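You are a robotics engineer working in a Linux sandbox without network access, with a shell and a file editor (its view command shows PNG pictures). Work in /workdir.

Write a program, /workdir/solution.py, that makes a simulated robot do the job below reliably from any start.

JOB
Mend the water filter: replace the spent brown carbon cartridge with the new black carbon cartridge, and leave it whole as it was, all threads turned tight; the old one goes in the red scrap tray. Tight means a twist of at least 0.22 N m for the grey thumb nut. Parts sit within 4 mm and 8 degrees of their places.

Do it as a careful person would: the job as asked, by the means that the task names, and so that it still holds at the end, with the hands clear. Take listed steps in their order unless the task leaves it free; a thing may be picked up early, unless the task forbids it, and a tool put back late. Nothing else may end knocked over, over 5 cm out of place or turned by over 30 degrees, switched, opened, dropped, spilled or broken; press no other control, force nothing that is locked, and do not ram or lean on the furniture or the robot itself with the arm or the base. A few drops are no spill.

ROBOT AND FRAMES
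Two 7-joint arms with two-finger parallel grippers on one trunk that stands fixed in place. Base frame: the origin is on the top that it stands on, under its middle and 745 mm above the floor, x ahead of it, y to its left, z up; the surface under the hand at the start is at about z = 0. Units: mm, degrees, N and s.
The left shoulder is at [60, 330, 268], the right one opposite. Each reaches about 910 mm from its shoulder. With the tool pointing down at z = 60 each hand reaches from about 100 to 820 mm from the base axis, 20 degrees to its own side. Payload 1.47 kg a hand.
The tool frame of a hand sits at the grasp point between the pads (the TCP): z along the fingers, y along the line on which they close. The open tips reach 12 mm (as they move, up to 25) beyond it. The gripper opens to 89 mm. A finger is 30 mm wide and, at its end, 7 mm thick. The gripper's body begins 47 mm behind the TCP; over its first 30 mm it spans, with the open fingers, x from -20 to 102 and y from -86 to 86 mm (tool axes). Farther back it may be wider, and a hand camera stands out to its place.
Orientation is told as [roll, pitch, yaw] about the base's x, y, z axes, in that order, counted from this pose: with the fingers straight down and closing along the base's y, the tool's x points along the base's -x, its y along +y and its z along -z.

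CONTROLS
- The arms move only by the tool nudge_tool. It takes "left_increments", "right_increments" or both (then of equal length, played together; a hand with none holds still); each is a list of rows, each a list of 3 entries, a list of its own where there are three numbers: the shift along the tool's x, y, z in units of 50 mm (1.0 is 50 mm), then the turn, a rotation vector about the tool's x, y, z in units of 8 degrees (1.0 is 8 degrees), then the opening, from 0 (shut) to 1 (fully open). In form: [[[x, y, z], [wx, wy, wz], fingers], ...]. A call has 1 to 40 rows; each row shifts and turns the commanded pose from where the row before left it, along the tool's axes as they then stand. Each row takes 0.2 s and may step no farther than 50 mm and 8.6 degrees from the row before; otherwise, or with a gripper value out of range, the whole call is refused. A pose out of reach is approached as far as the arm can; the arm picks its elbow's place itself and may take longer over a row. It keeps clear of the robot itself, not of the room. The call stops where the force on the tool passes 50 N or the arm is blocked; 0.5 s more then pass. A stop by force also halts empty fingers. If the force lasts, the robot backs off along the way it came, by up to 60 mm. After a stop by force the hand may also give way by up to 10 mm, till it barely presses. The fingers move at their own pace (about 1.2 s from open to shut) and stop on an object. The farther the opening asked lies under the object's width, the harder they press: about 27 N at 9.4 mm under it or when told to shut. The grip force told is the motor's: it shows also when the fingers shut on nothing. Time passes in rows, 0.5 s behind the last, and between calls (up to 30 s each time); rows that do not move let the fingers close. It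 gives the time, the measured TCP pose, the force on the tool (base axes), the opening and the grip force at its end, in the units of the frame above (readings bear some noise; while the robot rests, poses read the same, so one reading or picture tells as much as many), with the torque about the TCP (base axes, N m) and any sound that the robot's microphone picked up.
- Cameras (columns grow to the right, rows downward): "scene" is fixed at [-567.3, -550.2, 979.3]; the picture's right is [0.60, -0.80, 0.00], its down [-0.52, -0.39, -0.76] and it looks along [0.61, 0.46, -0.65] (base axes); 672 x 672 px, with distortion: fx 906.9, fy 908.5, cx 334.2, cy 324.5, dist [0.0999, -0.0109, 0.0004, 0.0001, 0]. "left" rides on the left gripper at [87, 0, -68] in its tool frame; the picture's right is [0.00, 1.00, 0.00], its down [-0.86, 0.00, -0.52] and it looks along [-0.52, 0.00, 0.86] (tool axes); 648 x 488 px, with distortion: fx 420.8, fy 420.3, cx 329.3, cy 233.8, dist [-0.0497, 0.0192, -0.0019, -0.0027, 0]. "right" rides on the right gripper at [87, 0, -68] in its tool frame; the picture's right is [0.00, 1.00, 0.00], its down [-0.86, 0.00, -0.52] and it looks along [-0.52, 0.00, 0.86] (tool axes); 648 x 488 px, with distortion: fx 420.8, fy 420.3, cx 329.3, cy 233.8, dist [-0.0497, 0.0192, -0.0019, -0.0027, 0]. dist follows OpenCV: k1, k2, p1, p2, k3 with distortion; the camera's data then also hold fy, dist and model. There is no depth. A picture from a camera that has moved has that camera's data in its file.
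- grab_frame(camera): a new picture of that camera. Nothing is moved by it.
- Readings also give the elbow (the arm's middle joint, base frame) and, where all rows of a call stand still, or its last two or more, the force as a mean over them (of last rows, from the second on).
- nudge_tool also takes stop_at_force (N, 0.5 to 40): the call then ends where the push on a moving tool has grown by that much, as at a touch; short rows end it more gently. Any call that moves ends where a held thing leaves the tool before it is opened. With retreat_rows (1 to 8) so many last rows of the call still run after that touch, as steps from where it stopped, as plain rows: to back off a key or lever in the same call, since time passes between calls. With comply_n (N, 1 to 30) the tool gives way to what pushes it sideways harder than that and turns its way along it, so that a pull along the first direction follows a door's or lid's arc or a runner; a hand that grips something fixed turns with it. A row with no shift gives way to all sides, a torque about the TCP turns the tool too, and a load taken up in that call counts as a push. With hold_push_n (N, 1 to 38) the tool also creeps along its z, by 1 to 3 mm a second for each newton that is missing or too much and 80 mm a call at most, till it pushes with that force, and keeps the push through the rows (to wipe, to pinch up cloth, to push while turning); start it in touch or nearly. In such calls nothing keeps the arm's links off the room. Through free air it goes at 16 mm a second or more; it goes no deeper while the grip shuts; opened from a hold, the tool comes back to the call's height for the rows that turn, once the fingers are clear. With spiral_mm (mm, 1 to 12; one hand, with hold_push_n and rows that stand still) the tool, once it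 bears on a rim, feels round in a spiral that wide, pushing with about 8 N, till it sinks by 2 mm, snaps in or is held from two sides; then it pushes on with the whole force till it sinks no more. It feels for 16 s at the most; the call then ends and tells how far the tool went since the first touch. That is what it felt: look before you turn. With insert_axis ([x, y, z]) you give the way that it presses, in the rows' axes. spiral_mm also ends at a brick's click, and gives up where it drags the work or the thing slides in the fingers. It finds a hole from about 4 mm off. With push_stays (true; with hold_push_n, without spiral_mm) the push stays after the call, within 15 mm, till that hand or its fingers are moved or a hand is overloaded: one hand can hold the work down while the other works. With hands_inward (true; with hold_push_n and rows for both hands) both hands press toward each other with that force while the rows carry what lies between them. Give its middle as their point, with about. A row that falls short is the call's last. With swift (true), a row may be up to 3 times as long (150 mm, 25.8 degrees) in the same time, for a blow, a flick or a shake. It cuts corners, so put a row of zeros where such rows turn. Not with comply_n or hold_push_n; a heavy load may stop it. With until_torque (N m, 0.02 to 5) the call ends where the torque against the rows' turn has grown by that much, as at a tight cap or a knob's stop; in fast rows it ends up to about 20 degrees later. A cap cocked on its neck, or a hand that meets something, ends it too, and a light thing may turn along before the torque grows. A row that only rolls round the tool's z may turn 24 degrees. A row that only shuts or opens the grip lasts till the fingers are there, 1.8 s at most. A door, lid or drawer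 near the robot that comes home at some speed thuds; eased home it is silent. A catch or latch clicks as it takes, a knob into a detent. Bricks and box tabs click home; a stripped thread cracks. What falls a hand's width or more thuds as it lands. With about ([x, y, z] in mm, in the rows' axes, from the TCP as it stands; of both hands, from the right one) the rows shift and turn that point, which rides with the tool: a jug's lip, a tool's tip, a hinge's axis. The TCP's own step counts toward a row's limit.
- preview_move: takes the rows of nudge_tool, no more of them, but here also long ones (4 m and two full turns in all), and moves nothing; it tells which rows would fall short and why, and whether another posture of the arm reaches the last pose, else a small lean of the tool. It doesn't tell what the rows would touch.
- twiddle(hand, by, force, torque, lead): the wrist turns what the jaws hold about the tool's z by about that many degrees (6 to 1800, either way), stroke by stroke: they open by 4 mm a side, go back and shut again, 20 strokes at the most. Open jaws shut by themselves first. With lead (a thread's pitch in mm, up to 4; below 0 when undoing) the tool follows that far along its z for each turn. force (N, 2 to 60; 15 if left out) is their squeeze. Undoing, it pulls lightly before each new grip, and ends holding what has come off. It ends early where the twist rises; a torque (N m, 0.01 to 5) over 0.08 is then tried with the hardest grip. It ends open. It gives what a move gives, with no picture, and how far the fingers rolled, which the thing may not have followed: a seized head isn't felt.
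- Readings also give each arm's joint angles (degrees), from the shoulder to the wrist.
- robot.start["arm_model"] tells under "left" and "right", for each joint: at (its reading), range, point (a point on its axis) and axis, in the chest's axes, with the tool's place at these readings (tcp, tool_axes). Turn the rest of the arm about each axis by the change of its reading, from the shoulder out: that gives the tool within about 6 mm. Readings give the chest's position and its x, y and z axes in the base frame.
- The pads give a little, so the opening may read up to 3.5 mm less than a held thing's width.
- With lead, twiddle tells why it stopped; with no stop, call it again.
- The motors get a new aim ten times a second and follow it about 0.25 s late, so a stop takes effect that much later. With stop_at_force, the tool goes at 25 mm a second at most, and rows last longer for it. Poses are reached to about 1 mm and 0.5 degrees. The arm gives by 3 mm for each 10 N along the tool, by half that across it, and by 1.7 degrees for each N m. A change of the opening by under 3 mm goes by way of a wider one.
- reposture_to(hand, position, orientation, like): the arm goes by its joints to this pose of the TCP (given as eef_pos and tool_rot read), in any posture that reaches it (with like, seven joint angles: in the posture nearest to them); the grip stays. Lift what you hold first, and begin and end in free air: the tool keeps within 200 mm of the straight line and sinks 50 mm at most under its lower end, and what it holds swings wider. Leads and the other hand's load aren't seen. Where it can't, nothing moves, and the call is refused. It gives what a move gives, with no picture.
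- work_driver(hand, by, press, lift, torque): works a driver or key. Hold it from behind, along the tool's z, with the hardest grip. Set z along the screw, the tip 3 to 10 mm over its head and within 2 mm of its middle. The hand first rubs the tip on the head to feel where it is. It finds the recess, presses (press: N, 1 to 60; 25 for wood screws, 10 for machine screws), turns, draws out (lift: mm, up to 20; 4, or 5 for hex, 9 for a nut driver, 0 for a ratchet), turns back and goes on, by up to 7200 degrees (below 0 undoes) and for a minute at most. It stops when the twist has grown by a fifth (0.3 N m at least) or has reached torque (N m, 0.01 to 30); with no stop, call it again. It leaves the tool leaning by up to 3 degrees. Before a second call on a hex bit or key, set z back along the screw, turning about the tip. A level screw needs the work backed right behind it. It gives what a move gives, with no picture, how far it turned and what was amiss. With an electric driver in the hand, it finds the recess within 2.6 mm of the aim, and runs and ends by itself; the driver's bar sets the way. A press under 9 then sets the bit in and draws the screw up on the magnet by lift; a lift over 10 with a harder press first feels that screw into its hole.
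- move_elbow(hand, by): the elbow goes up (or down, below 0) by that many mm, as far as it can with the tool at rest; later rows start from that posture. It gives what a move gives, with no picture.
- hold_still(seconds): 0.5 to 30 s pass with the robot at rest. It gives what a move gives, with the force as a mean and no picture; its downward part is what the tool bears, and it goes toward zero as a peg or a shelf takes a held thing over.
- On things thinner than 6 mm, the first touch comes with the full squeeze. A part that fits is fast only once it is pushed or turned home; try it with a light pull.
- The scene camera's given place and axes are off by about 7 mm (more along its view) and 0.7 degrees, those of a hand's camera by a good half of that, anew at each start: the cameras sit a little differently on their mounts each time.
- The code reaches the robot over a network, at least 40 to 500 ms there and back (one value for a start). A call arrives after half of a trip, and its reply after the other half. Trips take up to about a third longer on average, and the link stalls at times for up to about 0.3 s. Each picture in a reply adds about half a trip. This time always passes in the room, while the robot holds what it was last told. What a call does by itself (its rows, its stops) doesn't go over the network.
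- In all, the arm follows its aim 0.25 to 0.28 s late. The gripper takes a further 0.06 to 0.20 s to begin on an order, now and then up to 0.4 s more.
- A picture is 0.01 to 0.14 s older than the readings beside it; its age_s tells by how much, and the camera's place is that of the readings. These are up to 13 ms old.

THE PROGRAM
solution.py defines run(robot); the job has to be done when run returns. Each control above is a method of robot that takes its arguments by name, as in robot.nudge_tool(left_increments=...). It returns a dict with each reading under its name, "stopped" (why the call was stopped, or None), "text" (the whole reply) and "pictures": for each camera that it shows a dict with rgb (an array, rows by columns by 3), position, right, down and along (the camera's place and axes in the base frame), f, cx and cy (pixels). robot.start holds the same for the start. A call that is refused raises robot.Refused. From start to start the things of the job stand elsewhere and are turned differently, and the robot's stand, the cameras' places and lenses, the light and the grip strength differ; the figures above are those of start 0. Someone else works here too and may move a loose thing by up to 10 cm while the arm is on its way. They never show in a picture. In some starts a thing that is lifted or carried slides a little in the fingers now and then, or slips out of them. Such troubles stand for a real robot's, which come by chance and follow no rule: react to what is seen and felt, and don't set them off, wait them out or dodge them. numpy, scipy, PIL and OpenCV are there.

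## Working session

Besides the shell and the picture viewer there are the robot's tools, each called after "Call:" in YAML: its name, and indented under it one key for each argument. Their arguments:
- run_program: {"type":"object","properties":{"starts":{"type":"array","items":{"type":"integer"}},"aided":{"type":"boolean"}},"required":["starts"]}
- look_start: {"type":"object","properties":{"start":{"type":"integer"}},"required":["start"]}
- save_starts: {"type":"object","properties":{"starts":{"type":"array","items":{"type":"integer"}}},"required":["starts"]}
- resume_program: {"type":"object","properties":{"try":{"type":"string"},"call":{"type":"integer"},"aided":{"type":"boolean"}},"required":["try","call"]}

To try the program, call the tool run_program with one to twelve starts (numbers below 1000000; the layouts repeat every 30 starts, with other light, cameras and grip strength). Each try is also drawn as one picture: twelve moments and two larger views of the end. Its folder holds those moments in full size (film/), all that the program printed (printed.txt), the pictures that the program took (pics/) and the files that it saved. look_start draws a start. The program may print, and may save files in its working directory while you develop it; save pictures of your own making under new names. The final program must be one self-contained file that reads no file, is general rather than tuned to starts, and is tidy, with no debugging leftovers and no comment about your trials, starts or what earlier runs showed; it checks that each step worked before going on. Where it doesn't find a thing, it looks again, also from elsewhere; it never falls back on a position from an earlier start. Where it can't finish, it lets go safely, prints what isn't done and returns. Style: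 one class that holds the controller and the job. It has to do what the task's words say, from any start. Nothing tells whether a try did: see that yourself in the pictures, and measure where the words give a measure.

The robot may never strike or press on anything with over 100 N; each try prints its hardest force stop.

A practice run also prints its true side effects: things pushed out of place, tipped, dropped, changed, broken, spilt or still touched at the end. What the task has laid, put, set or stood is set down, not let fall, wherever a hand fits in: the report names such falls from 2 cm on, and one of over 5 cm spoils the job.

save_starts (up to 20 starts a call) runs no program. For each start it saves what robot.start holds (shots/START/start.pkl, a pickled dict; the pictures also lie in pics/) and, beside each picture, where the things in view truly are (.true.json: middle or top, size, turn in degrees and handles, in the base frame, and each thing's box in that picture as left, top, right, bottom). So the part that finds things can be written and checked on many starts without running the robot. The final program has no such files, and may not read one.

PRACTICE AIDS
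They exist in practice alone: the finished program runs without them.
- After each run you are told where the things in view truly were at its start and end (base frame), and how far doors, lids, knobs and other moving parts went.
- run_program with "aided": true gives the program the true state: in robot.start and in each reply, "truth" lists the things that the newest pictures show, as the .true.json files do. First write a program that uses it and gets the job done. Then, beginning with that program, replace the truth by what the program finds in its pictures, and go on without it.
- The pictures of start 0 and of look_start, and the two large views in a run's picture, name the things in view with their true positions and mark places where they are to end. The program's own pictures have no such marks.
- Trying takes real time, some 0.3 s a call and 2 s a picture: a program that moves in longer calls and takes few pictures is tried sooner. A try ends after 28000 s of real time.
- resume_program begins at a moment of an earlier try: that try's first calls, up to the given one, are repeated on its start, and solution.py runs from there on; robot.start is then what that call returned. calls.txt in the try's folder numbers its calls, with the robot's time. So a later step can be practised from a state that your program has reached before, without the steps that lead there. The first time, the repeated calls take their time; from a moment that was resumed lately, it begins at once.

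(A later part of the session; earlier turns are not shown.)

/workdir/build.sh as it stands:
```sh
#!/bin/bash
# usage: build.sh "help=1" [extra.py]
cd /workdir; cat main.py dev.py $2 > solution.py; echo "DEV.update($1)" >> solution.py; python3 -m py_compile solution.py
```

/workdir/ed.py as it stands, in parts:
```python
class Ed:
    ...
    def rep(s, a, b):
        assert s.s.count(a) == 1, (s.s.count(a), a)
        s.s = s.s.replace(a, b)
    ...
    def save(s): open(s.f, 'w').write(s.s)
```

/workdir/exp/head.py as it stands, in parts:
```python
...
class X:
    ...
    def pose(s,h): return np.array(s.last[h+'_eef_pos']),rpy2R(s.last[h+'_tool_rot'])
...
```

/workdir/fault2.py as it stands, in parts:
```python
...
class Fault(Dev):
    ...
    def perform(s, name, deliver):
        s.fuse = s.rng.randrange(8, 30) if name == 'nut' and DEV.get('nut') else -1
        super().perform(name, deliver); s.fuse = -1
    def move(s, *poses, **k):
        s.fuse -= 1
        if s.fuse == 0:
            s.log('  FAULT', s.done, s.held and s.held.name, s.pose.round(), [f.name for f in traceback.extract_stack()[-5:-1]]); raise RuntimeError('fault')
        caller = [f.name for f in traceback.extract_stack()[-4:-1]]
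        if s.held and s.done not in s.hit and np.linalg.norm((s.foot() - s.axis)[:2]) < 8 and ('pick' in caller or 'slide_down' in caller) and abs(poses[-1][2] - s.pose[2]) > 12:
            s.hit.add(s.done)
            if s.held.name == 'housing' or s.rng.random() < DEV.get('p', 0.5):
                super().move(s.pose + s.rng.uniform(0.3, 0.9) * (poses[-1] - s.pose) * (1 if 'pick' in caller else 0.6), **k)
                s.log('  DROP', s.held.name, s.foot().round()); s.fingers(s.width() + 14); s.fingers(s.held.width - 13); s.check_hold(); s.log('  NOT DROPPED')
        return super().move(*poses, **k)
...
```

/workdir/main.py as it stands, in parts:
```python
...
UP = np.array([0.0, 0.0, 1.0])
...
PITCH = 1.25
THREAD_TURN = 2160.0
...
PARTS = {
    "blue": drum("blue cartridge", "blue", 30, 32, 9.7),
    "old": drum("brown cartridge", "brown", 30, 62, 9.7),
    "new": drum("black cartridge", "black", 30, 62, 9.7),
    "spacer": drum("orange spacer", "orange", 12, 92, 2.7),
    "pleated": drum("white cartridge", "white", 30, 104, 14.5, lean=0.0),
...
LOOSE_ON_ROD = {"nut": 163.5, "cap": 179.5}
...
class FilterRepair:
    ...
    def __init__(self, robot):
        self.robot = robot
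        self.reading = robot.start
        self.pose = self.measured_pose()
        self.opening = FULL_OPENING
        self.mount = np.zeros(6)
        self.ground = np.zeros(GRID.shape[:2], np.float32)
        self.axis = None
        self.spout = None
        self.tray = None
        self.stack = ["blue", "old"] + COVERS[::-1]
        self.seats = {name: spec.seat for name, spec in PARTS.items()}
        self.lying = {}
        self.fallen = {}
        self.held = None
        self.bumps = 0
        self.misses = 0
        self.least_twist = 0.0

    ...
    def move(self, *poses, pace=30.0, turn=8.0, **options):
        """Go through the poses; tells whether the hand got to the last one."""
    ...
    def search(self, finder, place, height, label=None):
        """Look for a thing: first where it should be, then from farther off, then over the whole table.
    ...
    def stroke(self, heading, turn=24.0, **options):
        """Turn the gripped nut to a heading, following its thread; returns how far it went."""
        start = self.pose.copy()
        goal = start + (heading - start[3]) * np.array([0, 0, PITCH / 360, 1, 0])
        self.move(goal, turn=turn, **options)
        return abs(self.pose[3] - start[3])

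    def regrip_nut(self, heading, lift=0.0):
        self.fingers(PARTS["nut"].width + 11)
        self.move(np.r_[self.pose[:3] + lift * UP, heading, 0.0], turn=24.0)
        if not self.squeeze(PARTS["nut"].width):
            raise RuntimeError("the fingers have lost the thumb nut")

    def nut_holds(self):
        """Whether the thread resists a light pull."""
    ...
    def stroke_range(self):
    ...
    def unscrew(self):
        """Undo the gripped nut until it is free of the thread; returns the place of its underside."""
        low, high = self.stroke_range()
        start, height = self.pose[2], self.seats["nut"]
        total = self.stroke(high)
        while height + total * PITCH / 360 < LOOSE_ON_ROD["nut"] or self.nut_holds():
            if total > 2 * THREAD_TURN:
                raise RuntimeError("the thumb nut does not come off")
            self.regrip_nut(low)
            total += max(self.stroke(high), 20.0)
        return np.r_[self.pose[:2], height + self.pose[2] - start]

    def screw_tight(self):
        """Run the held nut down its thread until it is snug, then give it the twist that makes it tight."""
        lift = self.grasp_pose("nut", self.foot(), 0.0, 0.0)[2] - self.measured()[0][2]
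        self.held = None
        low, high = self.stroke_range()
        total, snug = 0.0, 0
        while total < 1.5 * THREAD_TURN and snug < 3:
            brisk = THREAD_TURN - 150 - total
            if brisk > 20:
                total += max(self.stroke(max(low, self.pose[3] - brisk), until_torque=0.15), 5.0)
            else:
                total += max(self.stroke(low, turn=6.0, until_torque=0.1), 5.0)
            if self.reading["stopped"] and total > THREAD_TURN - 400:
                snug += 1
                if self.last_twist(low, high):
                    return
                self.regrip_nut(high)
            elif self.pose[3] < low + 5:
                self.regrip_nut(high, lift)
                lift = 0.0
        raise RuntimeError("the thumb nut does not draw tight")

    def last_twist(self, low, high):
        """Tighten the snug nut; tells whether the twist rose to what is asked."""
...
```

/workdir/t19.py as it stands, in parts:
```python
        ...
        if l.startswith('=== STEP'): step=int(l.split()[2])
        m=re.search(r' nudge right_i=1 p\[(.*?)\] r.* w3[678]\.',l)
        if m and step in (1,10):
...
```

```bash
cd /workdir && sed -n '545,820p' runs/038_start8/log.txt | grep -v ' photo$' | grep -vE ' 1 p\[' | sed -E 's/nudge right_i=//; s/, /,/g; s/ q\[.*e[0-9]+//' | cut -c1-130 | awk 'NR<60 || NR%6==0' ; grep FILTER runs/038_start8/log.txt | tail -3; grep -h "DROP nut" -A22 runs/03[3-7]*/log.txt | grep -E "DROP|PART|FILTER" | cut -c1-140 | head -30
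```

```text
517 t=715/901 1 p[187.0,3.9,250.8] r[0,-1,-111] F[-0.3,-0.2,-0.6] T-0.01 w69.8 
  PART nut [185.5   3.7 163.5] true [185.   4. 164.] guess [185.6   2.9 163.5] tilt 0 q (0.84,0.71)
519 t=717/904 3 p[186.3,3.2,212.4] r[0,-1,-111] F[-0.3,-0.3,0.4] T-0.03 w55.6 
520 t=718/904 1 p[185.7,3.4,211.5] r[0,-1,-111] F[-0.1,-0.5,0.4] T0.01 w55.6 
521 t=720/905 5 stop_at=4.0 p[186.7,2.5,190.7] r[0,-1,-111] F[-0.8,-0.3,-0.3] T0.01 w55.6 
522 t=721/906 1 p[185.4,3.8,190.9] r[0,-1,-111] F[0.2,0.0,-0.1] T0.01 w55.6 
523 t=722/909 1 p[185.1,4.0,190.9] r[0,-1,-111] F[-1.5,-0.6,0.5] T-0.02 w37.3 
526 t=725/918 6 p[187.0,4.6,189.4] r[0,0,24] F[2.8,0.4,0.5] T-0.38 w37.3 
527 t=726/921 3 p[187.0,4.6,189.4] r[0,0,24] F[2.8,-0.2,-0.1] T-0.31 w37.3 
528 t=728/925 3 p[186.4,5.3,193.5] r[-1,0,24] F[1.4,-2.5,-1.6] T0.0 w37.3 
529 t=728/928 1 p[186.6,5.3,191.8] r[0,0,24] F[2.3,-1.8,0.4] T-0.02 w37.3 
530 t=730/931 4 p[185.0,4.6,222.6] r[0,0,24] F[0.5,-0.2,-0.7] T-0.02 w37.3 
532 t=735/937 21 p[186.1,6.6,228.2] r[0,0,-111] F[-1.0,-0.6,0.2] T-0.03 w36.6 
533 t=736/938 1 p[186.1,6.6,228.3] r[0,0,-111] F[-0.2,-0.3,-0.5] T0.01 w36.6 
  MOVED water filter base [195.0,9.0,91.0] [198.0,19.0,91.0]
  HOLD nut prior [186.6   8.  200.5] fit [186.6   8.  200.5] true [183.  -1. 198.] tilt 0 lean -0.1
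   fit [3.15 1.42] [0.19]
  INPLACE False
536 t=739/942 4 p[186.1,4.9,249.4] r[0,0,-111] F[-0.5,0.4,0.0] T-0.01 w36.6 
537 t=740/943 1 p[186.1,4.9,249.3] r[0,0,-111] F[0.1,-0.1,-0.1] T0.04 w36.6 
  FILTER housing [194.7   8.1   0. ] blue [195.   8.  32.] base [198.0,19.0,91.0] -17.0
540 t=742/947 3 p[195.4,9.2,229.3] r[0,0,-112] F[-0.5,0.2,-0.2] T-0.01 w36.6 
541 t=743/948 1 p[195.3,9.4,229.1] r[0,0,-112] F[0.3,-0.8,-0.5] T-0.02 w36.6 
  HOLD nut prior [195.9  10.7 201.2] fit [195.8  10.7 206.7] true [192.   2. 199.] tilt 1 lean -0.1
   fit [-0.15 -0.45] [0.45]
  INPLACE True
543 t=744/951 2 p[193.7,8.7,211.6] r[0,0,-112] F[1.1,-0.1,3.6] T0.0 w36.6 
544 t=745/953 1 p[194.2,8.2,211.6] r[0,0,-112] F[-0.8,1.9,5.5] T-0.01 w36.6 
545 t=746/955 1 p[194.4,8.3,211.7] r[0,0,-112] F[-1.3,0.2,8.1] T0.0 w36.6 
546 t=747/957 7 stop_at=3.5 p[194.2,6.9,211.6] r[0,0,-112] F[-0.2,0.4,-0.1] T-0.03 w36.6 stopped in row 2 (right hand): the force 
547 t=748/959 1 p[194.5,6.3,212.3] r[0,0,-112] F[-0.1,-0.1,-0.7] T-0.02 w36.6 
548 t=750/962 7 stop_at=4.5 p[194.7,6.6,211.2] r[0,0,-112] F[-0.4,0.4,0.5] T-0.01 w36.6 stopped in row 2 (right hand): the force o
549 t=750/964 1 p[194.7,6.7,212.2] r[0,0,-112] F[-0.2,-0.2,0.3] T0.0 w36.6 
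550 t=752/966 7 stop_at=4.5 p[194.6,6.7,211.3] r[0,0,-112] F[0.1,0.5,-0.6] T0.0 w36.6 stopped in row 2 (right hand): the force on 
551 t=752/968 1 p[194.8,6.6,212.4] r[0,0,-112] F[-1.1,-0.1,0.5] T-0.03 w36.6 
552 t=754/970 7 stop_at=5.0 p[194.8,6.6,211.4] r[0,0,-112] F[-0.2,-0.4,0.3] T0.0 w36.6 stopped in row 2 (right hand): the force on
553 t=755/972 1 p[194.7,5.6,212.3] r[0,0,-112] F[0.2,-1.0,-0.1] T0.01 w36.6 
554 t=756/975 7 stop_at=6.0 p[194.2,6.0,211.3] r[0,0,-112] F[-0.3,-0.4,0.8] T-0.05 w36.6 stopped in row 2 (right hand): the force 
555 t=757/976 1 p[193.3,5.9,212.1] r[0,0,-112] F[0.3,-0.4,-1.0] T0.0 w36.6 
556 t=758/979 7 stop_at=8.0 p[193.5,6.1,211.2] r[0,0,-112] F[-0.6,0.9,0.6] T-0.02 w36.6 stopped in row 3 (right hand): the force o
557 t=759/981 1 p[193.7,5.7,212.2] r[0,0,-112] F[0.1,0.1,0.2] T-0.01 w36.6 
558 t=760/982 2 p[193.8,6.5,224.0] r[0,0,-112] F[-0.2,-0.7,-0.3] T-0.01 w36.6 
560 t=762/985 4 p[194.8,7.6,228.8] r[0,0,-112] F[-0.6,-0.4,0.7] T0.02 w36.6 
561 t=763/986 1 p[194.8,7.6,229.0] r[0,0,-112] F[-0.5,0.4,-0.1] T-0.01 w36.6 
  HOLD nut prior [195.4   8.9 206.6] fit [195.4   8.9 206.6] true [192.   0. 199.] tilt 1 lean -0.1
   fit [ 0.07 -0.18] [0.48]
  INPLACE True
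563 t=764/988 2 p[195.1,5.0,211.2] r[0,0,-112] F[-0.2,0.1,0.5] T0.01 w36.6 
564 t=766/991 1 p[194.2,6.7,211.0] r[0,0,-112] F[-0.1,-1.6,6.4] T0.01 w36.6 
565 t=766/994 1 p[194.3,7.2,211.0] r[0,0,-112] F[-0.8,-2.5,8.4] T0.01 w36.6 
566 t=768/997 7 stop_at=3.5 p[194.1,7.2,211.1] r[0,0,-112] F[0.2,0.5,1.1] T-0.02 w36.6 stopped in row 2 (right hand): the force on
567 t=768/999 1 p[194.0,7.2,212.2] r[0,0,-112] F[0.0,-0.2,0.0] T-0.01 w36.6 
568 t=770/1001 7 stop_at=4.5 p[194.2,7.6,211.3] r[0,0,-112] F[0.2,-0.4,-0.6] T0.0 w36.6 stopped in row 2 (right hand): the force o
569 t=771/1002 1 p[194.3,7.9,212.1] r[0,0,-112] F[0.3,-0.2,-0.6] T-0.01 w36.6 
570 t=772/1004 7 stop_at=4.5 p[194.1,7.9,211.3] r[0,0,-112] F[0.1,0.5,0.1] T0.02 w36.6 stopped in row 2 (right hand): the force on
571 t=773/1006 1 p[194.2,7.8,211.3] r[0,0,-112] F[0.0,-0.2,-0.4] T0.02 w36.6 
572 t=774/1009 7 stop_at=5.0 p[194.2,8.1,211.3] r[0,0,-112] F[-1.2,-0.6,0.2] T-0.03 w36.6 stopped in row 3 (right hand): the force
573 t=775/1010 1 p[193.2,7.0,211.9] r[0,0,-112] F[-0.2,0.3,-0.4] T0.0 w36.6 
574 t=776/1012 7 stop_at=6.0 p[193.1,7.2,211.2] r[0,0,-112] F[0.2,-0.5,0.2] T-0.02 w36.6 stopped in row 2 (right hand): the force 
575 t=777/1014 1 p[193.3,6.1,212.1] r[0,0,-112] F[-0.9,0.1,-0.5] T-0.02 w36.6 
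  HOLD nut prior [281.5 103.   45.6] fit [281.5 103.   45.6] true [277.  95.  38.] tilt 2 lean -0.1
588 t=795/1034 1 p[150.6,-136.5,69.1] r[0,0,-146] F[-0.7,-0.5,-0.1] T0.01 w36.6 
594 t=804/1043 16 p[73.0,153.1,66.6] r[0,0,-142] F[0.5,-0.4,0.5] T0.02 w36.6 
  NOSET [ 72. 152.   0.] wood
606 t=821/1060 5 p[278.5,-88.4,73.4] r[0,0,128] F[0.1,-0.5,-0.9] T0.0 w36.6 
612 t=828/1065 1 p[310.3,-132.3,250.7] r[0,0,158] F[-0.3,-0.2,0.7] T-0.01 w88.3 
619 t=842/1083 10 p[297.3,-129.8,143.6] r[0,0,-140] F[-0.7,0.5,-0.1] T-0.02 w88.3 
624 t=850/1090 1 p[192.6,8.2,248.9] r[0,0,-142] F[0.3,-0.2,0.6] T0.01 w88.3 
631 t=858/1099 1 p[297.6,-129.8,48.6] r[0,0,-140] F[0.8,-0.2,0.5] T-0.02 w55.6 
  PART nut [ 297.9 -130.8    0. ] true [ 298. -131.    0.] guess [ 298.  -130.5    0. ] tilt 0 q (0.93,0.64)
645 t=875/1110 1 p[298.8,-129.7,87.7] r[0,0,-140] F[-0.6,-0.4,-0.2] T-0.02 w69.5 
651 t=882/1115 6 p[297.9,-130.4,84.0] r[0,0,-140] F[-0.2,0.1,0.6] T-0.02 w55.6 
658 t=890/1121 5 stop_at=4.0 p[297.3,-131.6,33.8] r[0,0,-140] F[0.3,0.5,1.0] T-0.03 w55.5 stopped in row 5 (right hand): the force
665 t=897/1127 1 p[298.0,-129.9,48.0] r[0,0,-140] F[0.1,0.1,-0.6] T0.02 w55.4 
671 t=906/1131 1 p[297.8,-131.6,249.4] r[0,0,-140] F[-1.3,0.1,-0.2] T-0.02 w88.1 
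679 t=919/1146 1 p[297.5,-130.0,141.9] r[0,0,160] F[0.5,0.2,0.8] T-0.01 w88.1 
683 t=927/1153 1 p[300.3,-120.2,56.2] r[0,0,-105] F[0.1,0.4,0.0] T0.01 w49.6 
689 t=935/1158 1 stop_at=5.0 p[300.0,-122.5,40.4] r[0,0,-105] F[0.0,0.6,0.1] T0.01 w37.9 
695 t=945/1167 4 p[300.7,-82.2,56.7] r[0,0,-124] F[-0.7,-0.7,-1.2] T0.01 w55.8 
701 t=958/1182 5 p[294.5,-87.1,145.5] r[0,0,-134] F[0.1,-0.3,-0.1] T-0.02 w88.6 
  INSPECT nut [297. -88.   0.] (array([296.2,-88.9,  7. ]),0,0) true [296.0,-89.0,7.0] 0 -126.0
  PART nut [296.9 -89.1   0. ] true [296. -89.   0.] guess [296.2 -88.9   0. ] tilt 0 q (0.94,0.64)
721 t=983/1204 4 p[296.9,-89.8,63.2] r[0,0,136] F[0.0,0.2,0.3] T0.01 w37.7 
726 t=991/1212 2 p[195.4,9.3,214.8] r[0,0,-112] F[0.3,0.1,0.3] T0.02 w37.7 
732 t=1000/1230 2 stop_at=4.5 p[194.4,8.4,191.6] r[0,0,-112] F[1.0,-0.1,0.8] T-0.05 w37.7 stopped in row 2 (right hand): the force
740 t=1014/1255 1 p[194.4,7.4,190.4] r[0,0,113] F[-0.1,0.5,-0.2] T-0.02 w49.2 
746 t=1028/1273 1 p[194.9,8.0,188.7] r[0,0,23] F[-0.2,-0.2,0.1] T0.03 w37.3 
752 t=1042/1301 1 p[194.1,8.4,187.0] r[0,0,113] F[-0.4,-1.1,-0.4] T0.0 w49.2 
758 t=1056/1321 1 p[195.2,8.0,184.7] r[0,0,23] F[0.7,-2.4,1.0] T0.0 w37.4 
764 t=1070/1360 3 until_t=0.1 p[194.5,8.2,182.8] r[0,0,113] F[-2.8,-4.5,2.3] T0.06 w37.6 
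770 t=1097/1422 1 p[194.4,7.9,182.2] r[0,0,-132] F[0.1,0.4,-0.1] T0.01 w73.8 
  FILTER housing [195.5   7.6   0. ] blue [195.   8.  32.] base [198.0, 19.0, 91.0] -17.0
  FILTER nut [194.2   7.2   0. ] blue [195.   8.  32.] base [198.0, 19.0, 91.0] -17.0
  FILTER cap [194.6   7.5   0. ] blue [195.   8.  32.] base [198.0, 19.0, 91.0] -17.0
```

```bash
cd /workdir && for f in runs/038_start1/log.txt runs/038_start22/log.txt; do echo "## $f"; grep -nE "PART nut |FILTER|DROP nut|FAULT|=== STEP (1|2|10|11) " $f | awk '/FILTER/{y=$NF; if (y!=last) print "   yaw", y, $1; last=y; next} {print}' | cut -c1-110; done
```

```text
## runs/038_start1/log.txt
   yaw -78.0 44:
87:=== STEP 1 nut park call 84
95:  PART nut [205.3 -39.8 156. ] true [205. -39. 156.] guess [205.2 -40.1 156. ] tilt 0 q (0.86, 0.91)
129:  FAULT 1 None [205. -40. 190. -72.   0.] ['transfer', 'pick', 'unscrew', 'stroke']
132:=== STEP 1 nut park call 129
140:  PART nut [204.2 -43.6 156. ] true [205. -39. 162.] guess [205.3 -40.1 156. ] tilt 0 q (0.74, 0.88)
220:  PART nut [ 80.6 121.1   0. ] true [ 81. 122.   0.] guess [ 80.3 121.2   0. ] tilt 0 q (0.88, 0.72)
236:=== STEP 2 housing park call 229
   yaw 45.0 240:
596:=== STEP 10 nut install call 563
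604:  PART nut [103.3 104.3   0. ] true [103. 105.   0.] guess [103.3 104.5   0. ] tilt 0 q (0.88, 0.69)
637:  FAULT 10 None [209. -41. 187. -72.   0.] ['transfer', 'install', 'screw_tight', 'regrip_nut']
640:=== STEP 10 nut install call 605
653:  PART nut [208.8 -41.  156. ] true [210. -39. 159.] guess [209.4 -40.  156. ] tilt 0 q (0.79, 0.85)
748:=== STEP 11 cap install call 713
   yaw 49.0 752:
## runs/038_start22/log.txt
   yaw -52.0 44:
66:=== STEP 1 nut park call 62
74:  PART nut [183.8 -52.  156. ] true [184. -52. 156.] guess [183.9 -52.5 156. ] tilt 0 q (0.85, 0.87)
84:  FAULT 1 None [184. -52. 185. 201.   0.] ['transfer', 'pick', 'unscrew', 'regrip_nut']
87:=== STEP 1 nut park call 83
96:  PART nut [183.6 -52.8 156. ] true [184. -52. 157.] guess [183.9 -52.3 156. ] tilt 0 q (0.84, 0.72)
147:=== STEP 2 housing park call 144
   yaw -50.0 151:
555:=== STEP 10 nut install call 523
563:  PART nut [167.9  73.4   0. ] true [167.  73.   0.] guess [167.3  72.8   0. ] tilt 0 q (0.91, 0.64)
605:  FAULT 10 None [183. -52. 186. 201.   0.] ['transfer', 'install', 'screw_tight', 'stroke']
608:=== STEP 10 nut install call 574
620:  PART nut [181.6 -54.5 156. ] true [182. -53. 159.] guess [182.5 -52.8 156. ] tilt 0 q (0.78, 0.85)
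   yaw -44.0 680:
731:=== STEP 11 cap install call 696
   yaw -45.0 735:
```

```bash
cd /workdir && sed -n '140,215p' runs/038_start1/log.txt | grep -v ' photo$' | sed -E 's/nudge right_i=//; s/, /,/g; s/ q\[.*e[0-9]+//' | cut -c1-130
```

```text
  PART nut [204.2 -43.6 156. ] true [205. -39. 162.] guess [205.3 -40.1 156. ] tilt 0 q (0.74,0.88)
138 t=181/289 3 p[204.7,-43.4,205.5] r[0,0,-117] F[-0.3,0.4,0.2] T-0.02 w55.9 
139 t=182/290 1 p[204.0,-43.3,204.8] r[0,0,-117] F[0.4,1.5,-0.1] T-0.01 w55.9 
140 t=182/291 1 p[204.1,-43.3,204.8] r[0,0,-117] F[-0.3,-0.6,0.4] T0.01 w55.9 
141 t=184/293 5 stop_at=4.0 p[204.1,-43.5,183.3] r[0,0,-117] F[0.5,0.0,0.0] T-0.02 w55.9 
142 t=186/296 1 p[203.6,-43.3,183.5] r[0,0,-117] F[-2.4,0.6,0.3] T-0.02 w37.7 
145 t=188/304 6 p[205.7,-40.4,185.4] r[1,0,18] F[4.0,7.1,0.3] T-0.06 w37.7 
146 t=190/309 1 p[206.7,-39.4,185.0] r[1,0,18] F[-0.3,1.0,0.1] T0.01 w48.6 
147 t=193/313 12 p[204.1,-43.4,183.7] r[0,0,108] F[-0.4,-0.1,0.3] T0.01 w48.6 
148 t=194/318 1 p[204.0,-43.3,183.9] r[0,0,108] F[1.0,0.0,0.5] T0.03 w37.6 
149 t=197/328 12 p[201.5,-41.1,186.7] r[0,0,18] F[-8.2,3.5,3.4] T-0.03 w37.6 
150 t=199/334 1 p[199.1,-41.7,186.5] r[0,0,19] F[-0.7,-0.4,0.1] T-0.02 w48.5 
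151 t=202/336 12 p[204.1,-44.0,185.9] r[0,0,108] F[0.9,-0.4,0.2] T-0.04 w48.5 
152 t=204/339 1 p[202.2,-44.2,186.3] r[0,0,108] F[-5.9,-2.3,1.9] T0.01 w38.1 
153 t=207/350 12 p[201.7,-42.3,187.5] r[0,0,19] F[-7.3,2.6,0.8] T-0.01 w38.1 
154 t=208/353 1 p[201.7,-42.0,187.6] r[0,0,19] F[-0.2,0.2,-0.2] T0.01 w48.8 
155 t=212/356 12 p[203.4,-43.6,186.8] r[0,0,108] F[1.2,-0.2,-0.2] T0.02 w48.8 
156 t=213/359 1 p[202.1,-44.1,187.7] r[0,0,108] F[-5.0,-1.0,1.9] T-0.01 w36.9 
157 t=216/374 12 p[204.2,-44.1,185.6] r[0,0,18] F[-0.3,0.2,-2.8] T-0.21 w37.7 
158 t=217/379 1 p[204.5,-43.6,188.2] r[0,0,18] F[0.1,0.7,-0.4] T-0.01 w49.2 
159 t=220/384 12 p[205.3,-41.9,188.1] r[0,0,108] F[2.7,2.9,0.5] T0.05 w50.2 
160 t=222/389 1 p[207.9,-42.4,191.0] r[-1,0,107] F[9.4,1.2,4.2] T-0.02 w36.8 
161 t=225/398 12 p[207.8,-41.9,192.5] r[0,0,18] F[9.8,0.5,4.4] T-0.02 w36.8 
162 t=227/402 1 p[211.0,-41.5,192.7] r[0,-1,17] F[-0.5,0.2,0.1] T0.02 w48.6 
163 t=230/409 12 p[205.5,-42.2,190.0] r[0,0,108] F[2.8,3.2,-0.1] T0.05 w49.7 
164 t=232/413 1 p[207.4,-41.9,193.0] r[-1,0,108] F[8.1,1.0,5.2] T-0.05 w37.0 
165 t=234/424 12 p[207.4,-41.6,193.5] r[1,-1,18] F[8.9,2.5,5.4] T-0.03 w37.0 
166 t=237/428 1 p[209.4,-40.7,194.6] r[1,-1,17] F[0.3,0.3,-1.0] T0.02 w48.8 
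167 t=240/434 12 p[204.8,-41.4,191.2] r[0,0,108] F[3.8,3.8,-0.3] T0.02 w49.8 
168 t=241/461 1 p[207.6,-41.4,194.0] r[-1,0,108] F[8.7,0.5,4.5] T-0.03 w36.6 
169 t=244/474 12 p[207.5,-41.9,194.6] r[0,-1,18] F[7.8,0.4,2.2] T-0.01 w36.6 
170 t=246/479 1 p[209.1,-41.0,195.4] r[0,-1,17] F[0.1,-0.6,0.3] T0.02 w48.9 
171 t=250/485 12 p[205.1,-41.6,192.1] r[0,0,109] F[3.2,3.1,-0.7] T0.05 w49.3 
172 t=251/489 1 p[207.1,-40.9,195.2] r[-1,0,109] F[5.5,2.5,3.8] T0.01 w37.3 
173 t=254/501 12 p[207.0,-42.3,196.1] r[0,-1,18] F[8.8,1.0,2.2] T0.0 w37.3 
174 t=256/504 1 p[207.0,-42.2,196.0] r[0,-1,18] F[0.0,0.6,-0.2] T0.03 w49.0 
175 t=259/509 12 p[205.1,-41.9,193.1] r[0,0,109] F[2.3,1.5,0.0] T0.01 w49.7 
176 t=260/514 1 p[207.7,-41.2,195.9] r[-1,0,108] F[7.1,0.2,3.9] T-0.03 w37.2 
177 t=263/525 12 p[207.7,-41.4,196.1] r[0,-1,19] F[6.1,2.8,2.7] T0.01 w37.2 
178 t=264/528 3 p[207.6,-41.4,196.1] r[0,-1,19] F[6.3,1.8,3.3] T0.0 w37.2 
179 t=266/532 3 p[206.3,-42.9,196.9] r[0,0,19] F[5.5,1.9,-0.2] T0.02 w37.2 
180 t=266/534 1 p[206.6,-42.5,196.6] r[0,-1,19] F[6.8,2.2,3.0] T-0.02 w37.2 
181 t=268/540 1 p[208.0,-41.4,196.5] r[0,-1,19] F[-0.8,-0.1,-0.7] T-0.02 w48.7 
182 t=272/547 12 p[204.4,-42.6,193.7] r[0,0,109] F[4.2,1.1,-2.3] T0.02 w49.8 
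183 t=273/550 1 p[206.7,-42.0,196.8] r[-1,0,108] F[7.9,0.5,2.7] T-0.03 w37.1 
184 t=276/561 12 p[206.2,-41.9,197.1] r[0,-1,19] F[5.7,2.7,1.1] T0.02 w37.0 
185 t=277/564 3 p[206.2,-41.9,197.0] r[0,-1,19] F[5.2,2.7,1.1] T0.0 w37.0 
186 t=278/569 3 p[206.4,-41.9,198.0] r[0,0,19] F[3.9,4.0,-1.1] T0.01 w37.0 
187 t=279/571 1 p[206.9,-41.0,196.6] r[0,0,19] F[5.8,3.4,0.5] T0.01 w37.0 
188 t=281/574 1 p[206.9,-41.1,196.7] r[0,0,19] F[-0.2,0.2,-0.2] T0.03 w49.1 
189 t=284/580 12 p[204.8,-42.3,195.2] r[0,0,109] F[1.9,2.0,-0.9] T0.02 w49.5 
190 t=285/584 1 p[206.8,-41.7,198.1] r[-1,0,108] F[8.4,0.5,4.5] T-0.04 w36.8 
191 t=288/596 12 p[206.2,-41.8,198.7] r[0,-1,18] F[3.6,3.6,0.3] T0.01 w36.8 
192 t=290/600 3 p[206.2,-41.8,198.7] r[0,-1,18] F[4.0,4.1,-0.5] T-0.02 w36.8 
193 t=291/603 3 p[205.3,-42.1,200.1] r[0,0,18] F[4.5,3.2,-0.7] T0.02 w36.8 
194 t=292/606 1 p[205.5,-41.9,198.9] r[0,-1,18] F[6.0,1.1,0.4] T0.02 w36.8 
195 t=293/609 3 p[203.5,-43.9,220.3] r[0,0,19] F[-0.4,-0.1,-1.1] T0.0 w36.8 
197 t=298/617 19 p[100.6,103.7,65.9] r[0,-1,-95] F[-0.3,-0.5,-0.6] T0.02 w24.3 stopped in row 19 (right hand): the held thing left
  SLIP nut [101. 104.  66.  85.   1.]
198 t=300/618 1 p[100.6,103.7,65.8] r[0,-1,-95] F[-0.4,-0.4,0.3] T0.0 w55.7 
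200 t=302/620 8 p[100.9,103.7,251.5] r[0,0,-96] F[-0.3,0.2,1.0] T-0.02 w88.2 
201 t=303/620 1 p[100.9,103.7,251.5] r[0,0,-96] F[-0.1,0.1,-0.3] T0.01 w88.2 
  MOVED water filter base [216.0,-37.0,91.0] [202.0,-31.0,91.0]
   best 1 1.57  (array([ 80.,121.,  6.]),array([0.09,0.02,1.  ]))
   best 1 1.15  (array([  44.,-263.,  17.]),array([-0.14, 0.55,-0.82]))
   best 1 1.16  (array([  29.,-269.,  19.]),array([ 0.36,-0.54, 0.77]))
   best 1 1.06 fl32 (array([243.,  2., 53.]),array([0.96,0.25,0.14]))
204 t=312/634 5 p[80.7,119.5,143.9] r[0,0,-93] F[0.2,0.1,0.6] T-0.01 w88.2 
205 t=313/634 1 p[80.7,119.2,143.9] r[0,0,-93] F[0.6,-0.3,-0.3] T0.01 w88.2 
208 t=316/637 10 p[80.5,120.5,144.2] r[0,0,-152] F[-0.1,-0.4,-0.7] T0.02 w88.2 
209 t=317/638 1 p[80.5,120.5,144.3] r[0,0,-152] F[-0.6,0.1,0.0] T-0.01 w88.2 
   best 2 1.42  (array([ 80.,121.,  7.]),array([ 0.  ,-0.04, 1.  ]))
   hole 4.65
```

```bash
cd /workdir && python3 - <<'E'
import glob,re
import numpy as np
n=0
for f in sorted(glob.glob('runs/*/log.txt')):
    ys=[];ps=[]
    for l in open(f):
        m=re.search(r'FILTER .* base \[([-\d.]+), ([-\d.]+), [\d.]+\] ([-\d.]+)',l)
        if m: ys.append(float(m[3])); ps.append((float(m[1]),float(m[2])))
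    if not ys: continue
    n+=1
    d=(np.array(ys)-ys[0]+180)%360-180; s=np.linalg.norm(np.array(ps)-ps[0],axis=1)
    if np.abs(d).max()>7 or s.max()>12: print(f, np.abs(d).max(), s.max().round())
print(n)
E
grep -h "MOVED" runs/*/log.txt | awk '{print $2,$3,$4}' | sort | uniq -c
```

```text
runs/038_start1/log.txt 127.0 17.0
runs/038_start13/log.txt 60.0 15.0
runs/038_start22/log.txt 8.0 6.0
runs/038_start8/log.txt 43.0 10.0
runs/038_start9/log.txt 86.0 17.0
120
      8 water filter base
      2 water filter leaflet
```

```bash
cd /workdir && grep "MOVED water filter leaflet" runs/*/log.txt | cut -c1-200; cp main.py main_v7.py; cat ed.py; python3 - <<'E'
from ed import Ed
e=Ed('main.py')
e.rep('''        self.move(goal, turn=turn, **options)
        return abs(self.pose[3] - start[3])
''','''        self.move(goal, turn=turn, **options)
        angle = self.pose[3] - start[3]
        self.seats["nut"] = np.clip(self.seats["nut"] + angle * PITCH / 360, PARTS["nut"].seat, LOOSE_ON_ROD["nut"])
        return abs(angle)
''')
e.rep('''        start, height = self.pose[2], self.seats["nut"]
        total = self.stroke(high)
        while height + total * PITCH / 360 < LOOSE_ON_ROD["nut"] or self.nut_holds():
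            if total > 2 * THREAD_TURN:
                raise RuntimeError("the thumb nut does not come off")
            self.regrip_nut(low)
            total += max(self.stroke(high), 20.0)
        return np.r_[self.pose[:2], height + self.pose[2] - start]
''','''        drop, total = self.pose[2] - self.seats["nut"], 0.0
        while self.seats["nut"] < LOOSE_ON_ROD["nut"] or self.nut_holds():
            if total > 2 * THREAD_TURN:
                raise RuntimeError("the thumb nut does not come off")
            if total:
                self.regrip_nut(low)
            care = {} if self.seats["nut"] < LOOSE_ON_ROD["nut"] else {"until_torque": 0.15}
            total += max(self.stroke(high, **care), 20.0)
        return self.pose[:3] - drop * UP
''')
e.rep('''        self.held = None
        low, high = self.stroke_range()
        total, snug = 0.0, 0
''','''        self.held, self.seats["nut"] = None, LOOSE_ON_ROD["nut"]
        low, high = self.stroke_range()
        total, snug = 0.0, 0
''')
e.rep('''                if self.last_twist(low, high):
                    return
''','''                if self.last_twist(low, high):
                    self.seats["nut"] = PARTS["nut"].seat
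                    return
''')
e.save()
E
diff main_v7.py main.py; awk 'length>120' main.py
```

```text
runs/022_start26/log.txt:  MOVED water filter leaflet [412.0, 127.0, 133.0] [418.0, 129.0, 133.0]
runs/030_start13/log.txt:  MOVED water filter leaflet [438.0, 119.0, 133.0] [447.0, 120.0, 133.0]
class Ed:
    def __init__(s, f='main.py'): s.f = f; s.s = open(f).read()
    def rep(s, a, b):
        assert s.s.count(a) == 1, (s.s.count(a), a)
        s.s = s.s.replace(a, b)
    def span(s, a, b, new):
        i = s.s.index(a); j = s.s.index(b, i); s.s = s.s[:i] + new + s.s[j:]
    def save(s): open(s.f, 'w').write(s.s)
1189c1189,1191
<         return abs(self.pose[3] - start[3])
---
>         angle = self.pose[3] - start[3]
>         self.seats["nut"] = np.clip(self.seats["nut"] + angle * PITCH / 360, PARTS["nut"].seat, LOOSE_ON_ROD["nut"])
>         return abs(angle)
1221,1223c1223,1224
<         start, height = self.pose[2], self.seats["nut"]
<         total = self.stroke(high)
<         while height + total * PITCH / 360 < LOOSE_ON_ROD["nut"] or self.nut_holds():
---
>         drop, total = self.pose[2] - self.seats["nut"], 0.0
>         while self.seats["nut"] < LOOSE_ON_ROD["nut"] or self.nut_holds():
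1226,1228c1227,1231
<             self.regrip_nut(low)
<             total += max(self.stroke(high), 20.0)
<         return np.r_[self.pose[:2], height + self.pose[2] - start]
---
>             if total:
>                 self.regrip_nut(low)
>             care = {} if self.seats["nut"] < LOOSE_ON_ROD["nut"] else {"until_torque": 0.15}
>             total += max(self.stroke(high, **care), 20.0)
>         return self.pose[:3] - drop * UP
1233c1236
<         self.held = None
---
>         self.held, self.seats["nut"] = None, LOOSE_ON_ROD["nut"]
1244a1248
>                     self.seats["nut"] = PARTS["nut"].seat
```

```bash
cd /workdir && for r in 022_start26 030_start13; do grep -B14 "MOVED water filter leaflet" runs/$r/log.txt | grep -vE " photo$" | sed -E 's/nudge right_i=//; s/, /,/g; s/ q\[.*e[0-9]+//' | cut -c1-130; echo; done; ./build.sh "nut=1,p=1.0,until=2" fault2.py
```

```text
134 t=202/265 3 p[165.6,24.2,189.7] r[0,0,-107] F[0.8,0.4,0.3] T0.0 w47.9 
135 t=202/265 1 p[166.4,25.0,190.4] r[0,0,-107] F[0.3,0.8,0.5] T0.0 w47.9 
136 t=203/267 1 p[167.7,25.0,190.3] r[0,0,-107] F[0.8,-0.4,0.0] T0.04 w47.9 
137 t=205/267 5 stop_at=4.0 p[168.0,25.0,167.9] r[0,0,-107] F[-0.1,0.6,0.7] T0.0 w47.9 
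138 t=206/268 1 p[168.3,24.8,168.1] r[0,0,-107] F[0.5,0.4,-0.5] T0.02 w47.9 
139 t=207/269 1 p[166.9,24.5,168.0] r[0,0,-107] F[0.4,-0.2,-0.4] T0.0 w47.9 
140 t=208/270 1 p[167.0,24.6,168.0] r[0,0,-107] F[-0.3,0.0,0.0] T-0.02 w29.5 
141 t=212/274 17 p[167.4,24.2,330.4] r[0,0,-107] F[-0.4,-0.1,-1.6] T0.02 w29.5 
143 t=216/278 7 p[258.2,-52.4,296.2] r[0,0,-115] F[-0.5,0.1,-0.6] T-0.02 w44.1 heard: thud
  DROP housing [259. -52. 160.]
144 t=217/279 1 p[258.1,-52.3,296.2] r[0,0,-115] F[0.4,0.1,0.1] T-0.01 w16.6 
146 t=219/280 4 p[261.5,-53.0,250.1] r[0,0,-126] F[0.4,0.3,0.1] T-0.03 w88.6 
147 t=220/280 1 p[261.1,-52.9,250.0] r[0,0,-126] F[0.4,0.2,0.1] T0.0 w88.6 
  MOVED water filter leaflet [412.0,127.0,133.0] [418.0,129.0,133.0]

128 t=211/358 3 p[167.1,60.1,190.0] r[0,0,-105] F[0.5,0.5,-0.3] T0.0 w48.2 
129 t=212/359 1 p[166.5,60.9,190.6] r[0,0,-105] F[-0.4,-1.0,0.5] T0.01 w48.2 
130 t=214/361 5 stop_at=4.0 p[166.0,61.1,167.6] r[0,0,-105] F[0.6,0.4,0.4] T-0.03 w48.2 
131 t=215/363 1 p[166.0,59.8,167.6] r[0,0,-105] F[0.0,-0.5,-0.7] T-0.01 w48.2 
132 t=216/366 1 p[165.9,60.3,167.7] r[0,0,-105] F[0.0,0.4,-0.5] T0.02 w29.1 
133 t=221/376 17 p[165.7,60.6,331.8] r[0,0,-105] F[0.5,-0.7,-0.6] T-0.01 w29.1 
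135 t=224/383 7 p[264.1,-3.7,287.5] r[0,0,-122] F[0.2,-0.1,-0.3] T0.01 w42.8 heard: thud
  DROP housing [264.  -3. 152.]
136 t=225/385 1 p[264.2,-3.8,287.5] r[0,0,-122] F[0.6,-0.1,-0.2] T-0.01 w17.0 
  SLIP housing [264.  -4. 288.  58.   0.]
137 t=227/387 1 p[264.2,-3.8,287.4] r[0,0,-122] F[-0.2,0.3,-0.2] T0.04 w47.9 heard: thud
139 t=229/390 4 p[264.0,-3.4,304.8] r[0,0,-122] F[-0.9,-0.4,-0.4] T-0.02 w88.8 
140 t=230/391 1 p[264.0,-3.4,304.8] r[0,0,-122] F[-0.2,0.7,-0.9] T0.01 w88.8 
  MOVED water filter leaflet [438.0,119.0,133.0] [447.0,120.0,133.0]
```

Call:
run_program:
  starts: [1,8,9,13,22]
  aided: true

```text
start 1: the program ran to its end; ended at 238 s after 184 calls; force stops 0; side effects: none; picture: runs/039_start1/film.png
truly, at the start (base frame, mm): water filter base middle [216.0, -37.0, 91.0], turned -78.0 degrees; blue mineral cartridge middle [205.0, -39.0, 47.0], turned -78.0 degrees; new black carbon cartridge middle [232.0, -242.0, 19.0], turned 91.0 degrees; orange spacer disc middle [205.0, -39.0, 98.0], turned -78.0 degrees; white pleated cartridge middle [205.0, -39.0, 119.0], turned -78.0 degrees; clear filter housing middle [205.0, -39.0, 94.0], turned -78.0 degrees; grey thumb nut middle [205.0, -39.0, 163.0], turned -78.0 degrees; yellow end cap middle [205.0, -39.0, 180.0], turned -78.0 degrees; spent brown carbon cartridge middle [205.0, -39.0, 77.0], turned -78.0 degrees; water filter leaflet middle [469.0, 9.0, 133.0], turned -87.0 degrees; green tray middle [232.0, -242.0, 6.0], turned -89.0 degrees; red scrap tray middle [261.0, 190.0, 6.0], turned -90.0 degrees
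truly, at the end (base frame, mm): water filter base middle [216.0, -36.0, 91.0], turned -77.0 degrees; blue mineral cartridge middle [205.0, -39.0, 47.0], turned -77.0 degrees; new black carbon cartridge middle [232.0, -242.0, 19.0], turned 91.0 degrees; orange spacer disc middle [205.0, -39.0, 98.0], turned -77.0 degrees; white pleated cartridge middle [205.0, -39.0, 119.0], turned -77.0 degrees; clear filter housing middle [205.0, -39.0, 94.0], turned -77.0 degrees; grey thumb nut middle [104.0, 105.0, 7.0], turned -52.0 degrees; yellow end cap middle [280.0, 73.0, 8.0], turned -74.0 degrees; spent brown carbon cartridge middle [205.0, -39.0, 77.0], turned -77.0 degrees; red scrap tray middle [261.0, 190.0, 6.0], turned -90.0 degrees; water filter leaflet middle [469.0, 9.0, 133.0], turned -87.0 degrees; green tray middle [232.0, -242.0, 6.0], turned -89.0 degrees
the end cap slipped out of the fingers
Trying again: fault.
the thumb nut slipped out of the fingers
Stopped: dev stop. Not done: take off the thumb nut; take off the housing; take off the white cartridge; take off the orange spacer; put the brown cartridge in the red tray; fit the black cartridge; fit the orange spacer; fit the white cartridge; fit the housing; fit the thumb nut; fit the end cap.

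start 8: the program ran to its end; ended at 271 s after 196 calls; force stops 0; side effects: none; picture: runs/039_start8/film.png
truly, at the start (base frame, mm): water filter base middle [195.0, 9.0, 91.0], turned -60.0 degrees; blue mineral cartridge middle [185.0, 4.0, 47.0], turned -60.0 degrees; new black carbon cartridge middle [296.0, -239.0, 19.0], turned -77.0 degrees; clear filter housing middle [185.0, 4.0, 94.0], turned -60.0 degrees; grey thumb nut middle [185.0, 4.0, 163.0], turned -60.0 degrees; yellow end cap middle [185.0, 4.0, 180.0], turned -60.0 degrees; spent brown carbon cartridge middle [185.0, 4.0, 77.0], turned -60.0 degrees; purifier scrap top [261.0, 221.0, 4.0], turned -84.0 degrees; water filter leaflet middle [478.0, 70.0, 133.0], turned -83.0 degrees; red scrap tray middle [261.0, 221.0, 6.0], turned -84.0 degrees; green tray middle [261.0, -219.0, 6.0], turned -88.0 degrees
truly, at the end (base frame, mm): water filter base middle [194.0, 10.0, 91.0], turned -59.0 degrees; blue mineral cartridge middle [184.0, 4.0, 47.0], turned -59.0 degrees; new black carbon cartridge middle [296.0, -239.0, 19.0], turned -77.0 degrees; clear filter housing middle [184.0, 4.0, 94.0], turned -59.0 degrees; grey thumb nut middle [72.0, 135.0, 7.0], turned 170.0 degrees; yellow end cap middle [151.0, 121.0, 8.0], turned -41.0 degrees; spent brown carbon cartridge middle [184.0, 4.0, 77.0], turned -59.0 degrees; purifier scrap top [261.0, 221.0, 4.0], turned -84.0 degrees; red scrap tray middle [261.0, 221.0, 6.0], turned -84.0 degrees; water filter leaflet middle [478.0, 70.0, 133.0], turned -83.0 degrees; green tray middle [261.0, -219.0, 6.0], turned -88.0 degrees
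the end cap slipped out of the fingers
Trying again: fault.
the thumb nut slipped out of the fingers
Stopped: dev stop. Not done: take off the thumb nut; take off the housing; take off the white cartridge; take off the orange spacer; put the brown cartridge in the red tray; fit the black cartridge; fit the orange spacer; fit the white cartridge; fit the housing; fit the thumb nut; fit the end cap.

start 9: the program ran to its end; ended at 267 s after 195 calls; force stops 0; side effects: none; picture: runs/039_start9/film.png
truly, at the start (base frame, mm): water filter base middle [192.0, 68.0, 91.0], turned -108.0 degrees; blue mineral cartridge middle [181.0, 72.0, 47.0], turned -108.0 degrees; new black carbon cartridge middle [210.0, -76.0, 15.0], turned -54.0 degrees; orange spacer disc middle [181.0, 72.0, 98.0], turned -108.0 degrees; white pleated cartridge middle [181.0, 72.0, 119.0], turned -108.0 degrees; clear filter housing middle [181.0, 72.0, 94.0], turned -108.0 degrees; grey thumb nut middle [181.0, 72.0, 163.0], turned -108.0 degrees; yellow end cap middle [181.0, 72.0, 180.0], turned -108.0 degrees; spent brown carbon cartridge middle [181.0, 72.0, 77.0], turned -108.0 degrees; purifier scrap top [230.0, 283.0, 4.0], turned -100.0 degrees; water filter leaflet middle [442.0, 80.0, 133.0], turned -96.0 degrees; red scrap tray middle [230.0, 283.0, 6.0], turned -100.0 degrees
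truly, at the end (base frame, mm): water filter base middle [192.0, 68.0, 91.0], turned -108.0 degrees; blue mineral cartridge middle [181.0, 72.0, 47.0], turned -108.0 degrees; new black carbon cartridge middle [210.0, -76.0, 15.0], turned -54.0 degrees; orange spacer disc middle [181.0, 72.0, 98.0], turned -108.0 degrees; white pleated cartridge middle [181.0, 72.0, 119.0], turned -108.0 degrees; clear filter housing middle [181.0, 72.0, 94.0], turned -108.0 degrees; grey thumb nut middle [103.0, -104.0, 7.0], turned 67.0 degrees; yellow end cap middle [73.0, 170.0, 8.0], turned -177.0 degrees; spent brown carbon cartridge middle [181.0, 72.0, 77.0], turned -108.0 degrees; purifier scrap top [230.0, 283.0, 4.0], turned -100.0 degrees; green tray middle [175.0, -215.0, 6.0], turned -84.0 degrees; water filter leaflet middle [442.0, 80.0, 133.0], turned -96.0 degrees; red scrap tray middle [230.0, 283.0, 6.0], turned -100.0 degrees
the end cap slipped out of the fingers
Trying again: fault.
the thumb nut slipped out of the fingers
Stopped: dev stop. Not done: take off the thumb nut; take off the housing; take off the white cartridge; take off the orange spacer; put the brown cartridge in the red tray; fit the black cartridge; fit the orange spacer; fit the white cartridge; fit the housing; fit the thumb nut; fit the end cap.

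start 13: the program ran to its end; ended at 259 s after 177 calls; force stops 0; side effects: none; picture: runs/039_start13/film.png
truly, at the start (base frame, mm): water filter base middle [175.0, 54.0, 91.0], turned -125.0 degrees; blue mineral cartridge middle [166.0, 60.0, 47.0], turned -125.0 degrees; new black carbon cartridge middle [25.0, -198.0, 15.0], turned 137.0 degrees; orange spacer disc middle [166.0, 60.0, 98.0], turned -125.0 degrees; white pleated cartridge middle [166.0, 60.0, 119.0], turned -125.0 degrees; clear filter housing middle [166.0, 60.0, 94.0], turned -125.0 degrees; grey thumb nut middle [166.0, 60.0, 163.0], turned -125.0 degrees; yellow end cap middle [166.0, 60.0, 180.0], turned -125.0 degrees; spent brown carbon cartridge middle [166.0, 60.0, 77.0], turned -125.0 degrees; water filter leaflet middle [438.0, 119.0, 133.0], turned -84.0 degrees; green tray middle [224.0, -144.0, 6.0], turned -97.0 degrees; red scrap tray middle [213.0, 261.0, 6.0], turned -81.0 degrees
truly, at the end (base frame, mm): water filter base middle [175.0, 54.0, 91.0], turned -125.0 degrees; blue mineral cartridge middle [166.0, 60.0, 47.0], turned -125.0 degrees; new black carbon cartridge middle [25.0, -198.0, 15.0], turned 137.0 degrees; orange spacer disc middle [166.0, 60.0, 98.0], turned -125.0 degrees; white pleated cartridge middle [166.0, 60.0, 119.0], turned -125.0 degrees; clear filter housing middle [166.0, 60.0, 94.0], turned -125.0 degrees; grey thumb nut middle [328.0, -232.0, 7.0], turned 179.0 degrees; yellow end cap middle [72.0, 136.0, 8.0], turned -77.0 degrees; spent brown carbon cartridge middle [166.0, 60.0, 77.0], turned -125.0 degrees; green tray middle [224.0, -144.0, 6.0], turned -97.0 degrees; water filter leaflet middle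 [438.0, 119.0, 133.0], turned -84.0 degrees
the end cap slipped out of the fingers
Trying again: fault.
the thumb nut slipped out of the fingers
Stopped: dev stop. Not done: take off the thumb nut; take off the housing; take off the white cartridge; take off the orange spacer; put the brown cartridge in the red tray; fit the black cartridge; fit the orange spacer; fit the white cartridge; fit the housing; fit the thumb nut; fit the end cap.

start 22: the program ran to its end; ended at 249 s after 190 calls; force stops 0; side effects: none; picture: runs/039_start22/film.png
truly, at the start (base frame, mm): water filter base middle [193.0, -45.0, 91.0], turned -52.0 degrees; blue mineral cartridge middle [184.0, -52.0, 47.0], turned -52.0 degrees; new black carbon cartridge middle [121.0, -240.0, 15.0], turned 5.0 degrees; orange spacer disc middle [184.0, -52.0, 98.0], turned -52.0 degrees; clear filter housing middle [184.0, -52.0, 94.0], turned -52.0 degrees; grey thumb nut middle [184.0, -52.0, 163.0], turned -52.0 degrees; yellow end cap middle [184.0, -52.0, 180.0], turned -52.0 degrees; spent brown carbon cartridge middle [184.0, -52.0, 77.0], turned -52.0 degrees; purifier scrap top [266.0, 243.0, 4.0], turned -93.0 degrees; water filter leaflet middle [463.0, -29.0, 133.0], turned -94.0 degrees; red scrap tray middle [266.0, 243.0, 6.0], turned -93.0 degrees; green tray middle [263.0, -245.0, 6.0], turned -86.0 degrees
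truly, at the end (base frame, mm): water filter base middle [193.0, -46.0, 91.0], turned -51.0 degrees; blue mineral cartridge middle [184.0, -53.0, 47.0], turned -51.0 degrees; new black carbon cartridge middle [121.0, -240.0, 15.0], turned 5.0 degrees; orange spacer disc middle [184.0, -53.0, 98.0], turned -51.0 degrees; clear filter housing middle [184.0, -53.0, 94.0], turned -51.0 degrees; grey thumb nut middle [168.0, 72.0, 7.0], turned 134.0 degrees; yellow end cap middle [266.0, 40.0, 8.0], turned -61.0 degrees; spent brown carbon cartridge middle [184.0, -53.0, 77.0], turned -51.0 degrees; red scrap tray middle [266.0, 243.0, 6.0], turned -93.0 degrees; water filter leaflet middle [463.0, -29.0, 133.0], turned -94.0 degrees; green tray middle [263.0, -245.0, 6.0], turned -86.0 degrees
Trying again: fault.
the thumb nut slipped out of the fingers
Stopped: dev stop. Not done: take off the thumb nut; take off the housing; take off the white cartridge; take off the orange spacer; put the brown cartridge in the red tray; fit the black cartridge; fit the orange spacer; fit the white cartridge; fit the housing; fit the thumb nut; fit the end cap.
```

```bash
cd /workdir && sed -i "s/            if s.held.name == 'housing' or s.rng.random() < DEV.get('p', 0.5):/            if (s.held.name == DEV['only'] and s.done > 5) if 'only' in DEV else (s.held.name == 'housing' or s.rng.random() < DEV.get('p', 0.5)):/" fault2.py && sed -i "s/s.fuse = s.rng.randrange(8, 30) if name == 'nut' and DEV.get('nut') else -1/s.fuse = s.rng.randrange(*DEV.get('fuse', (8, 30))) if name == 'nut' and DEV.get('nut') and (s.done > 5 or 'only' not in DEV) else -1/" fault2.py && ./build.sh "nut=1,only='nut',fuse=(24,44)" fault2.py
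```

```text
(no output)
```

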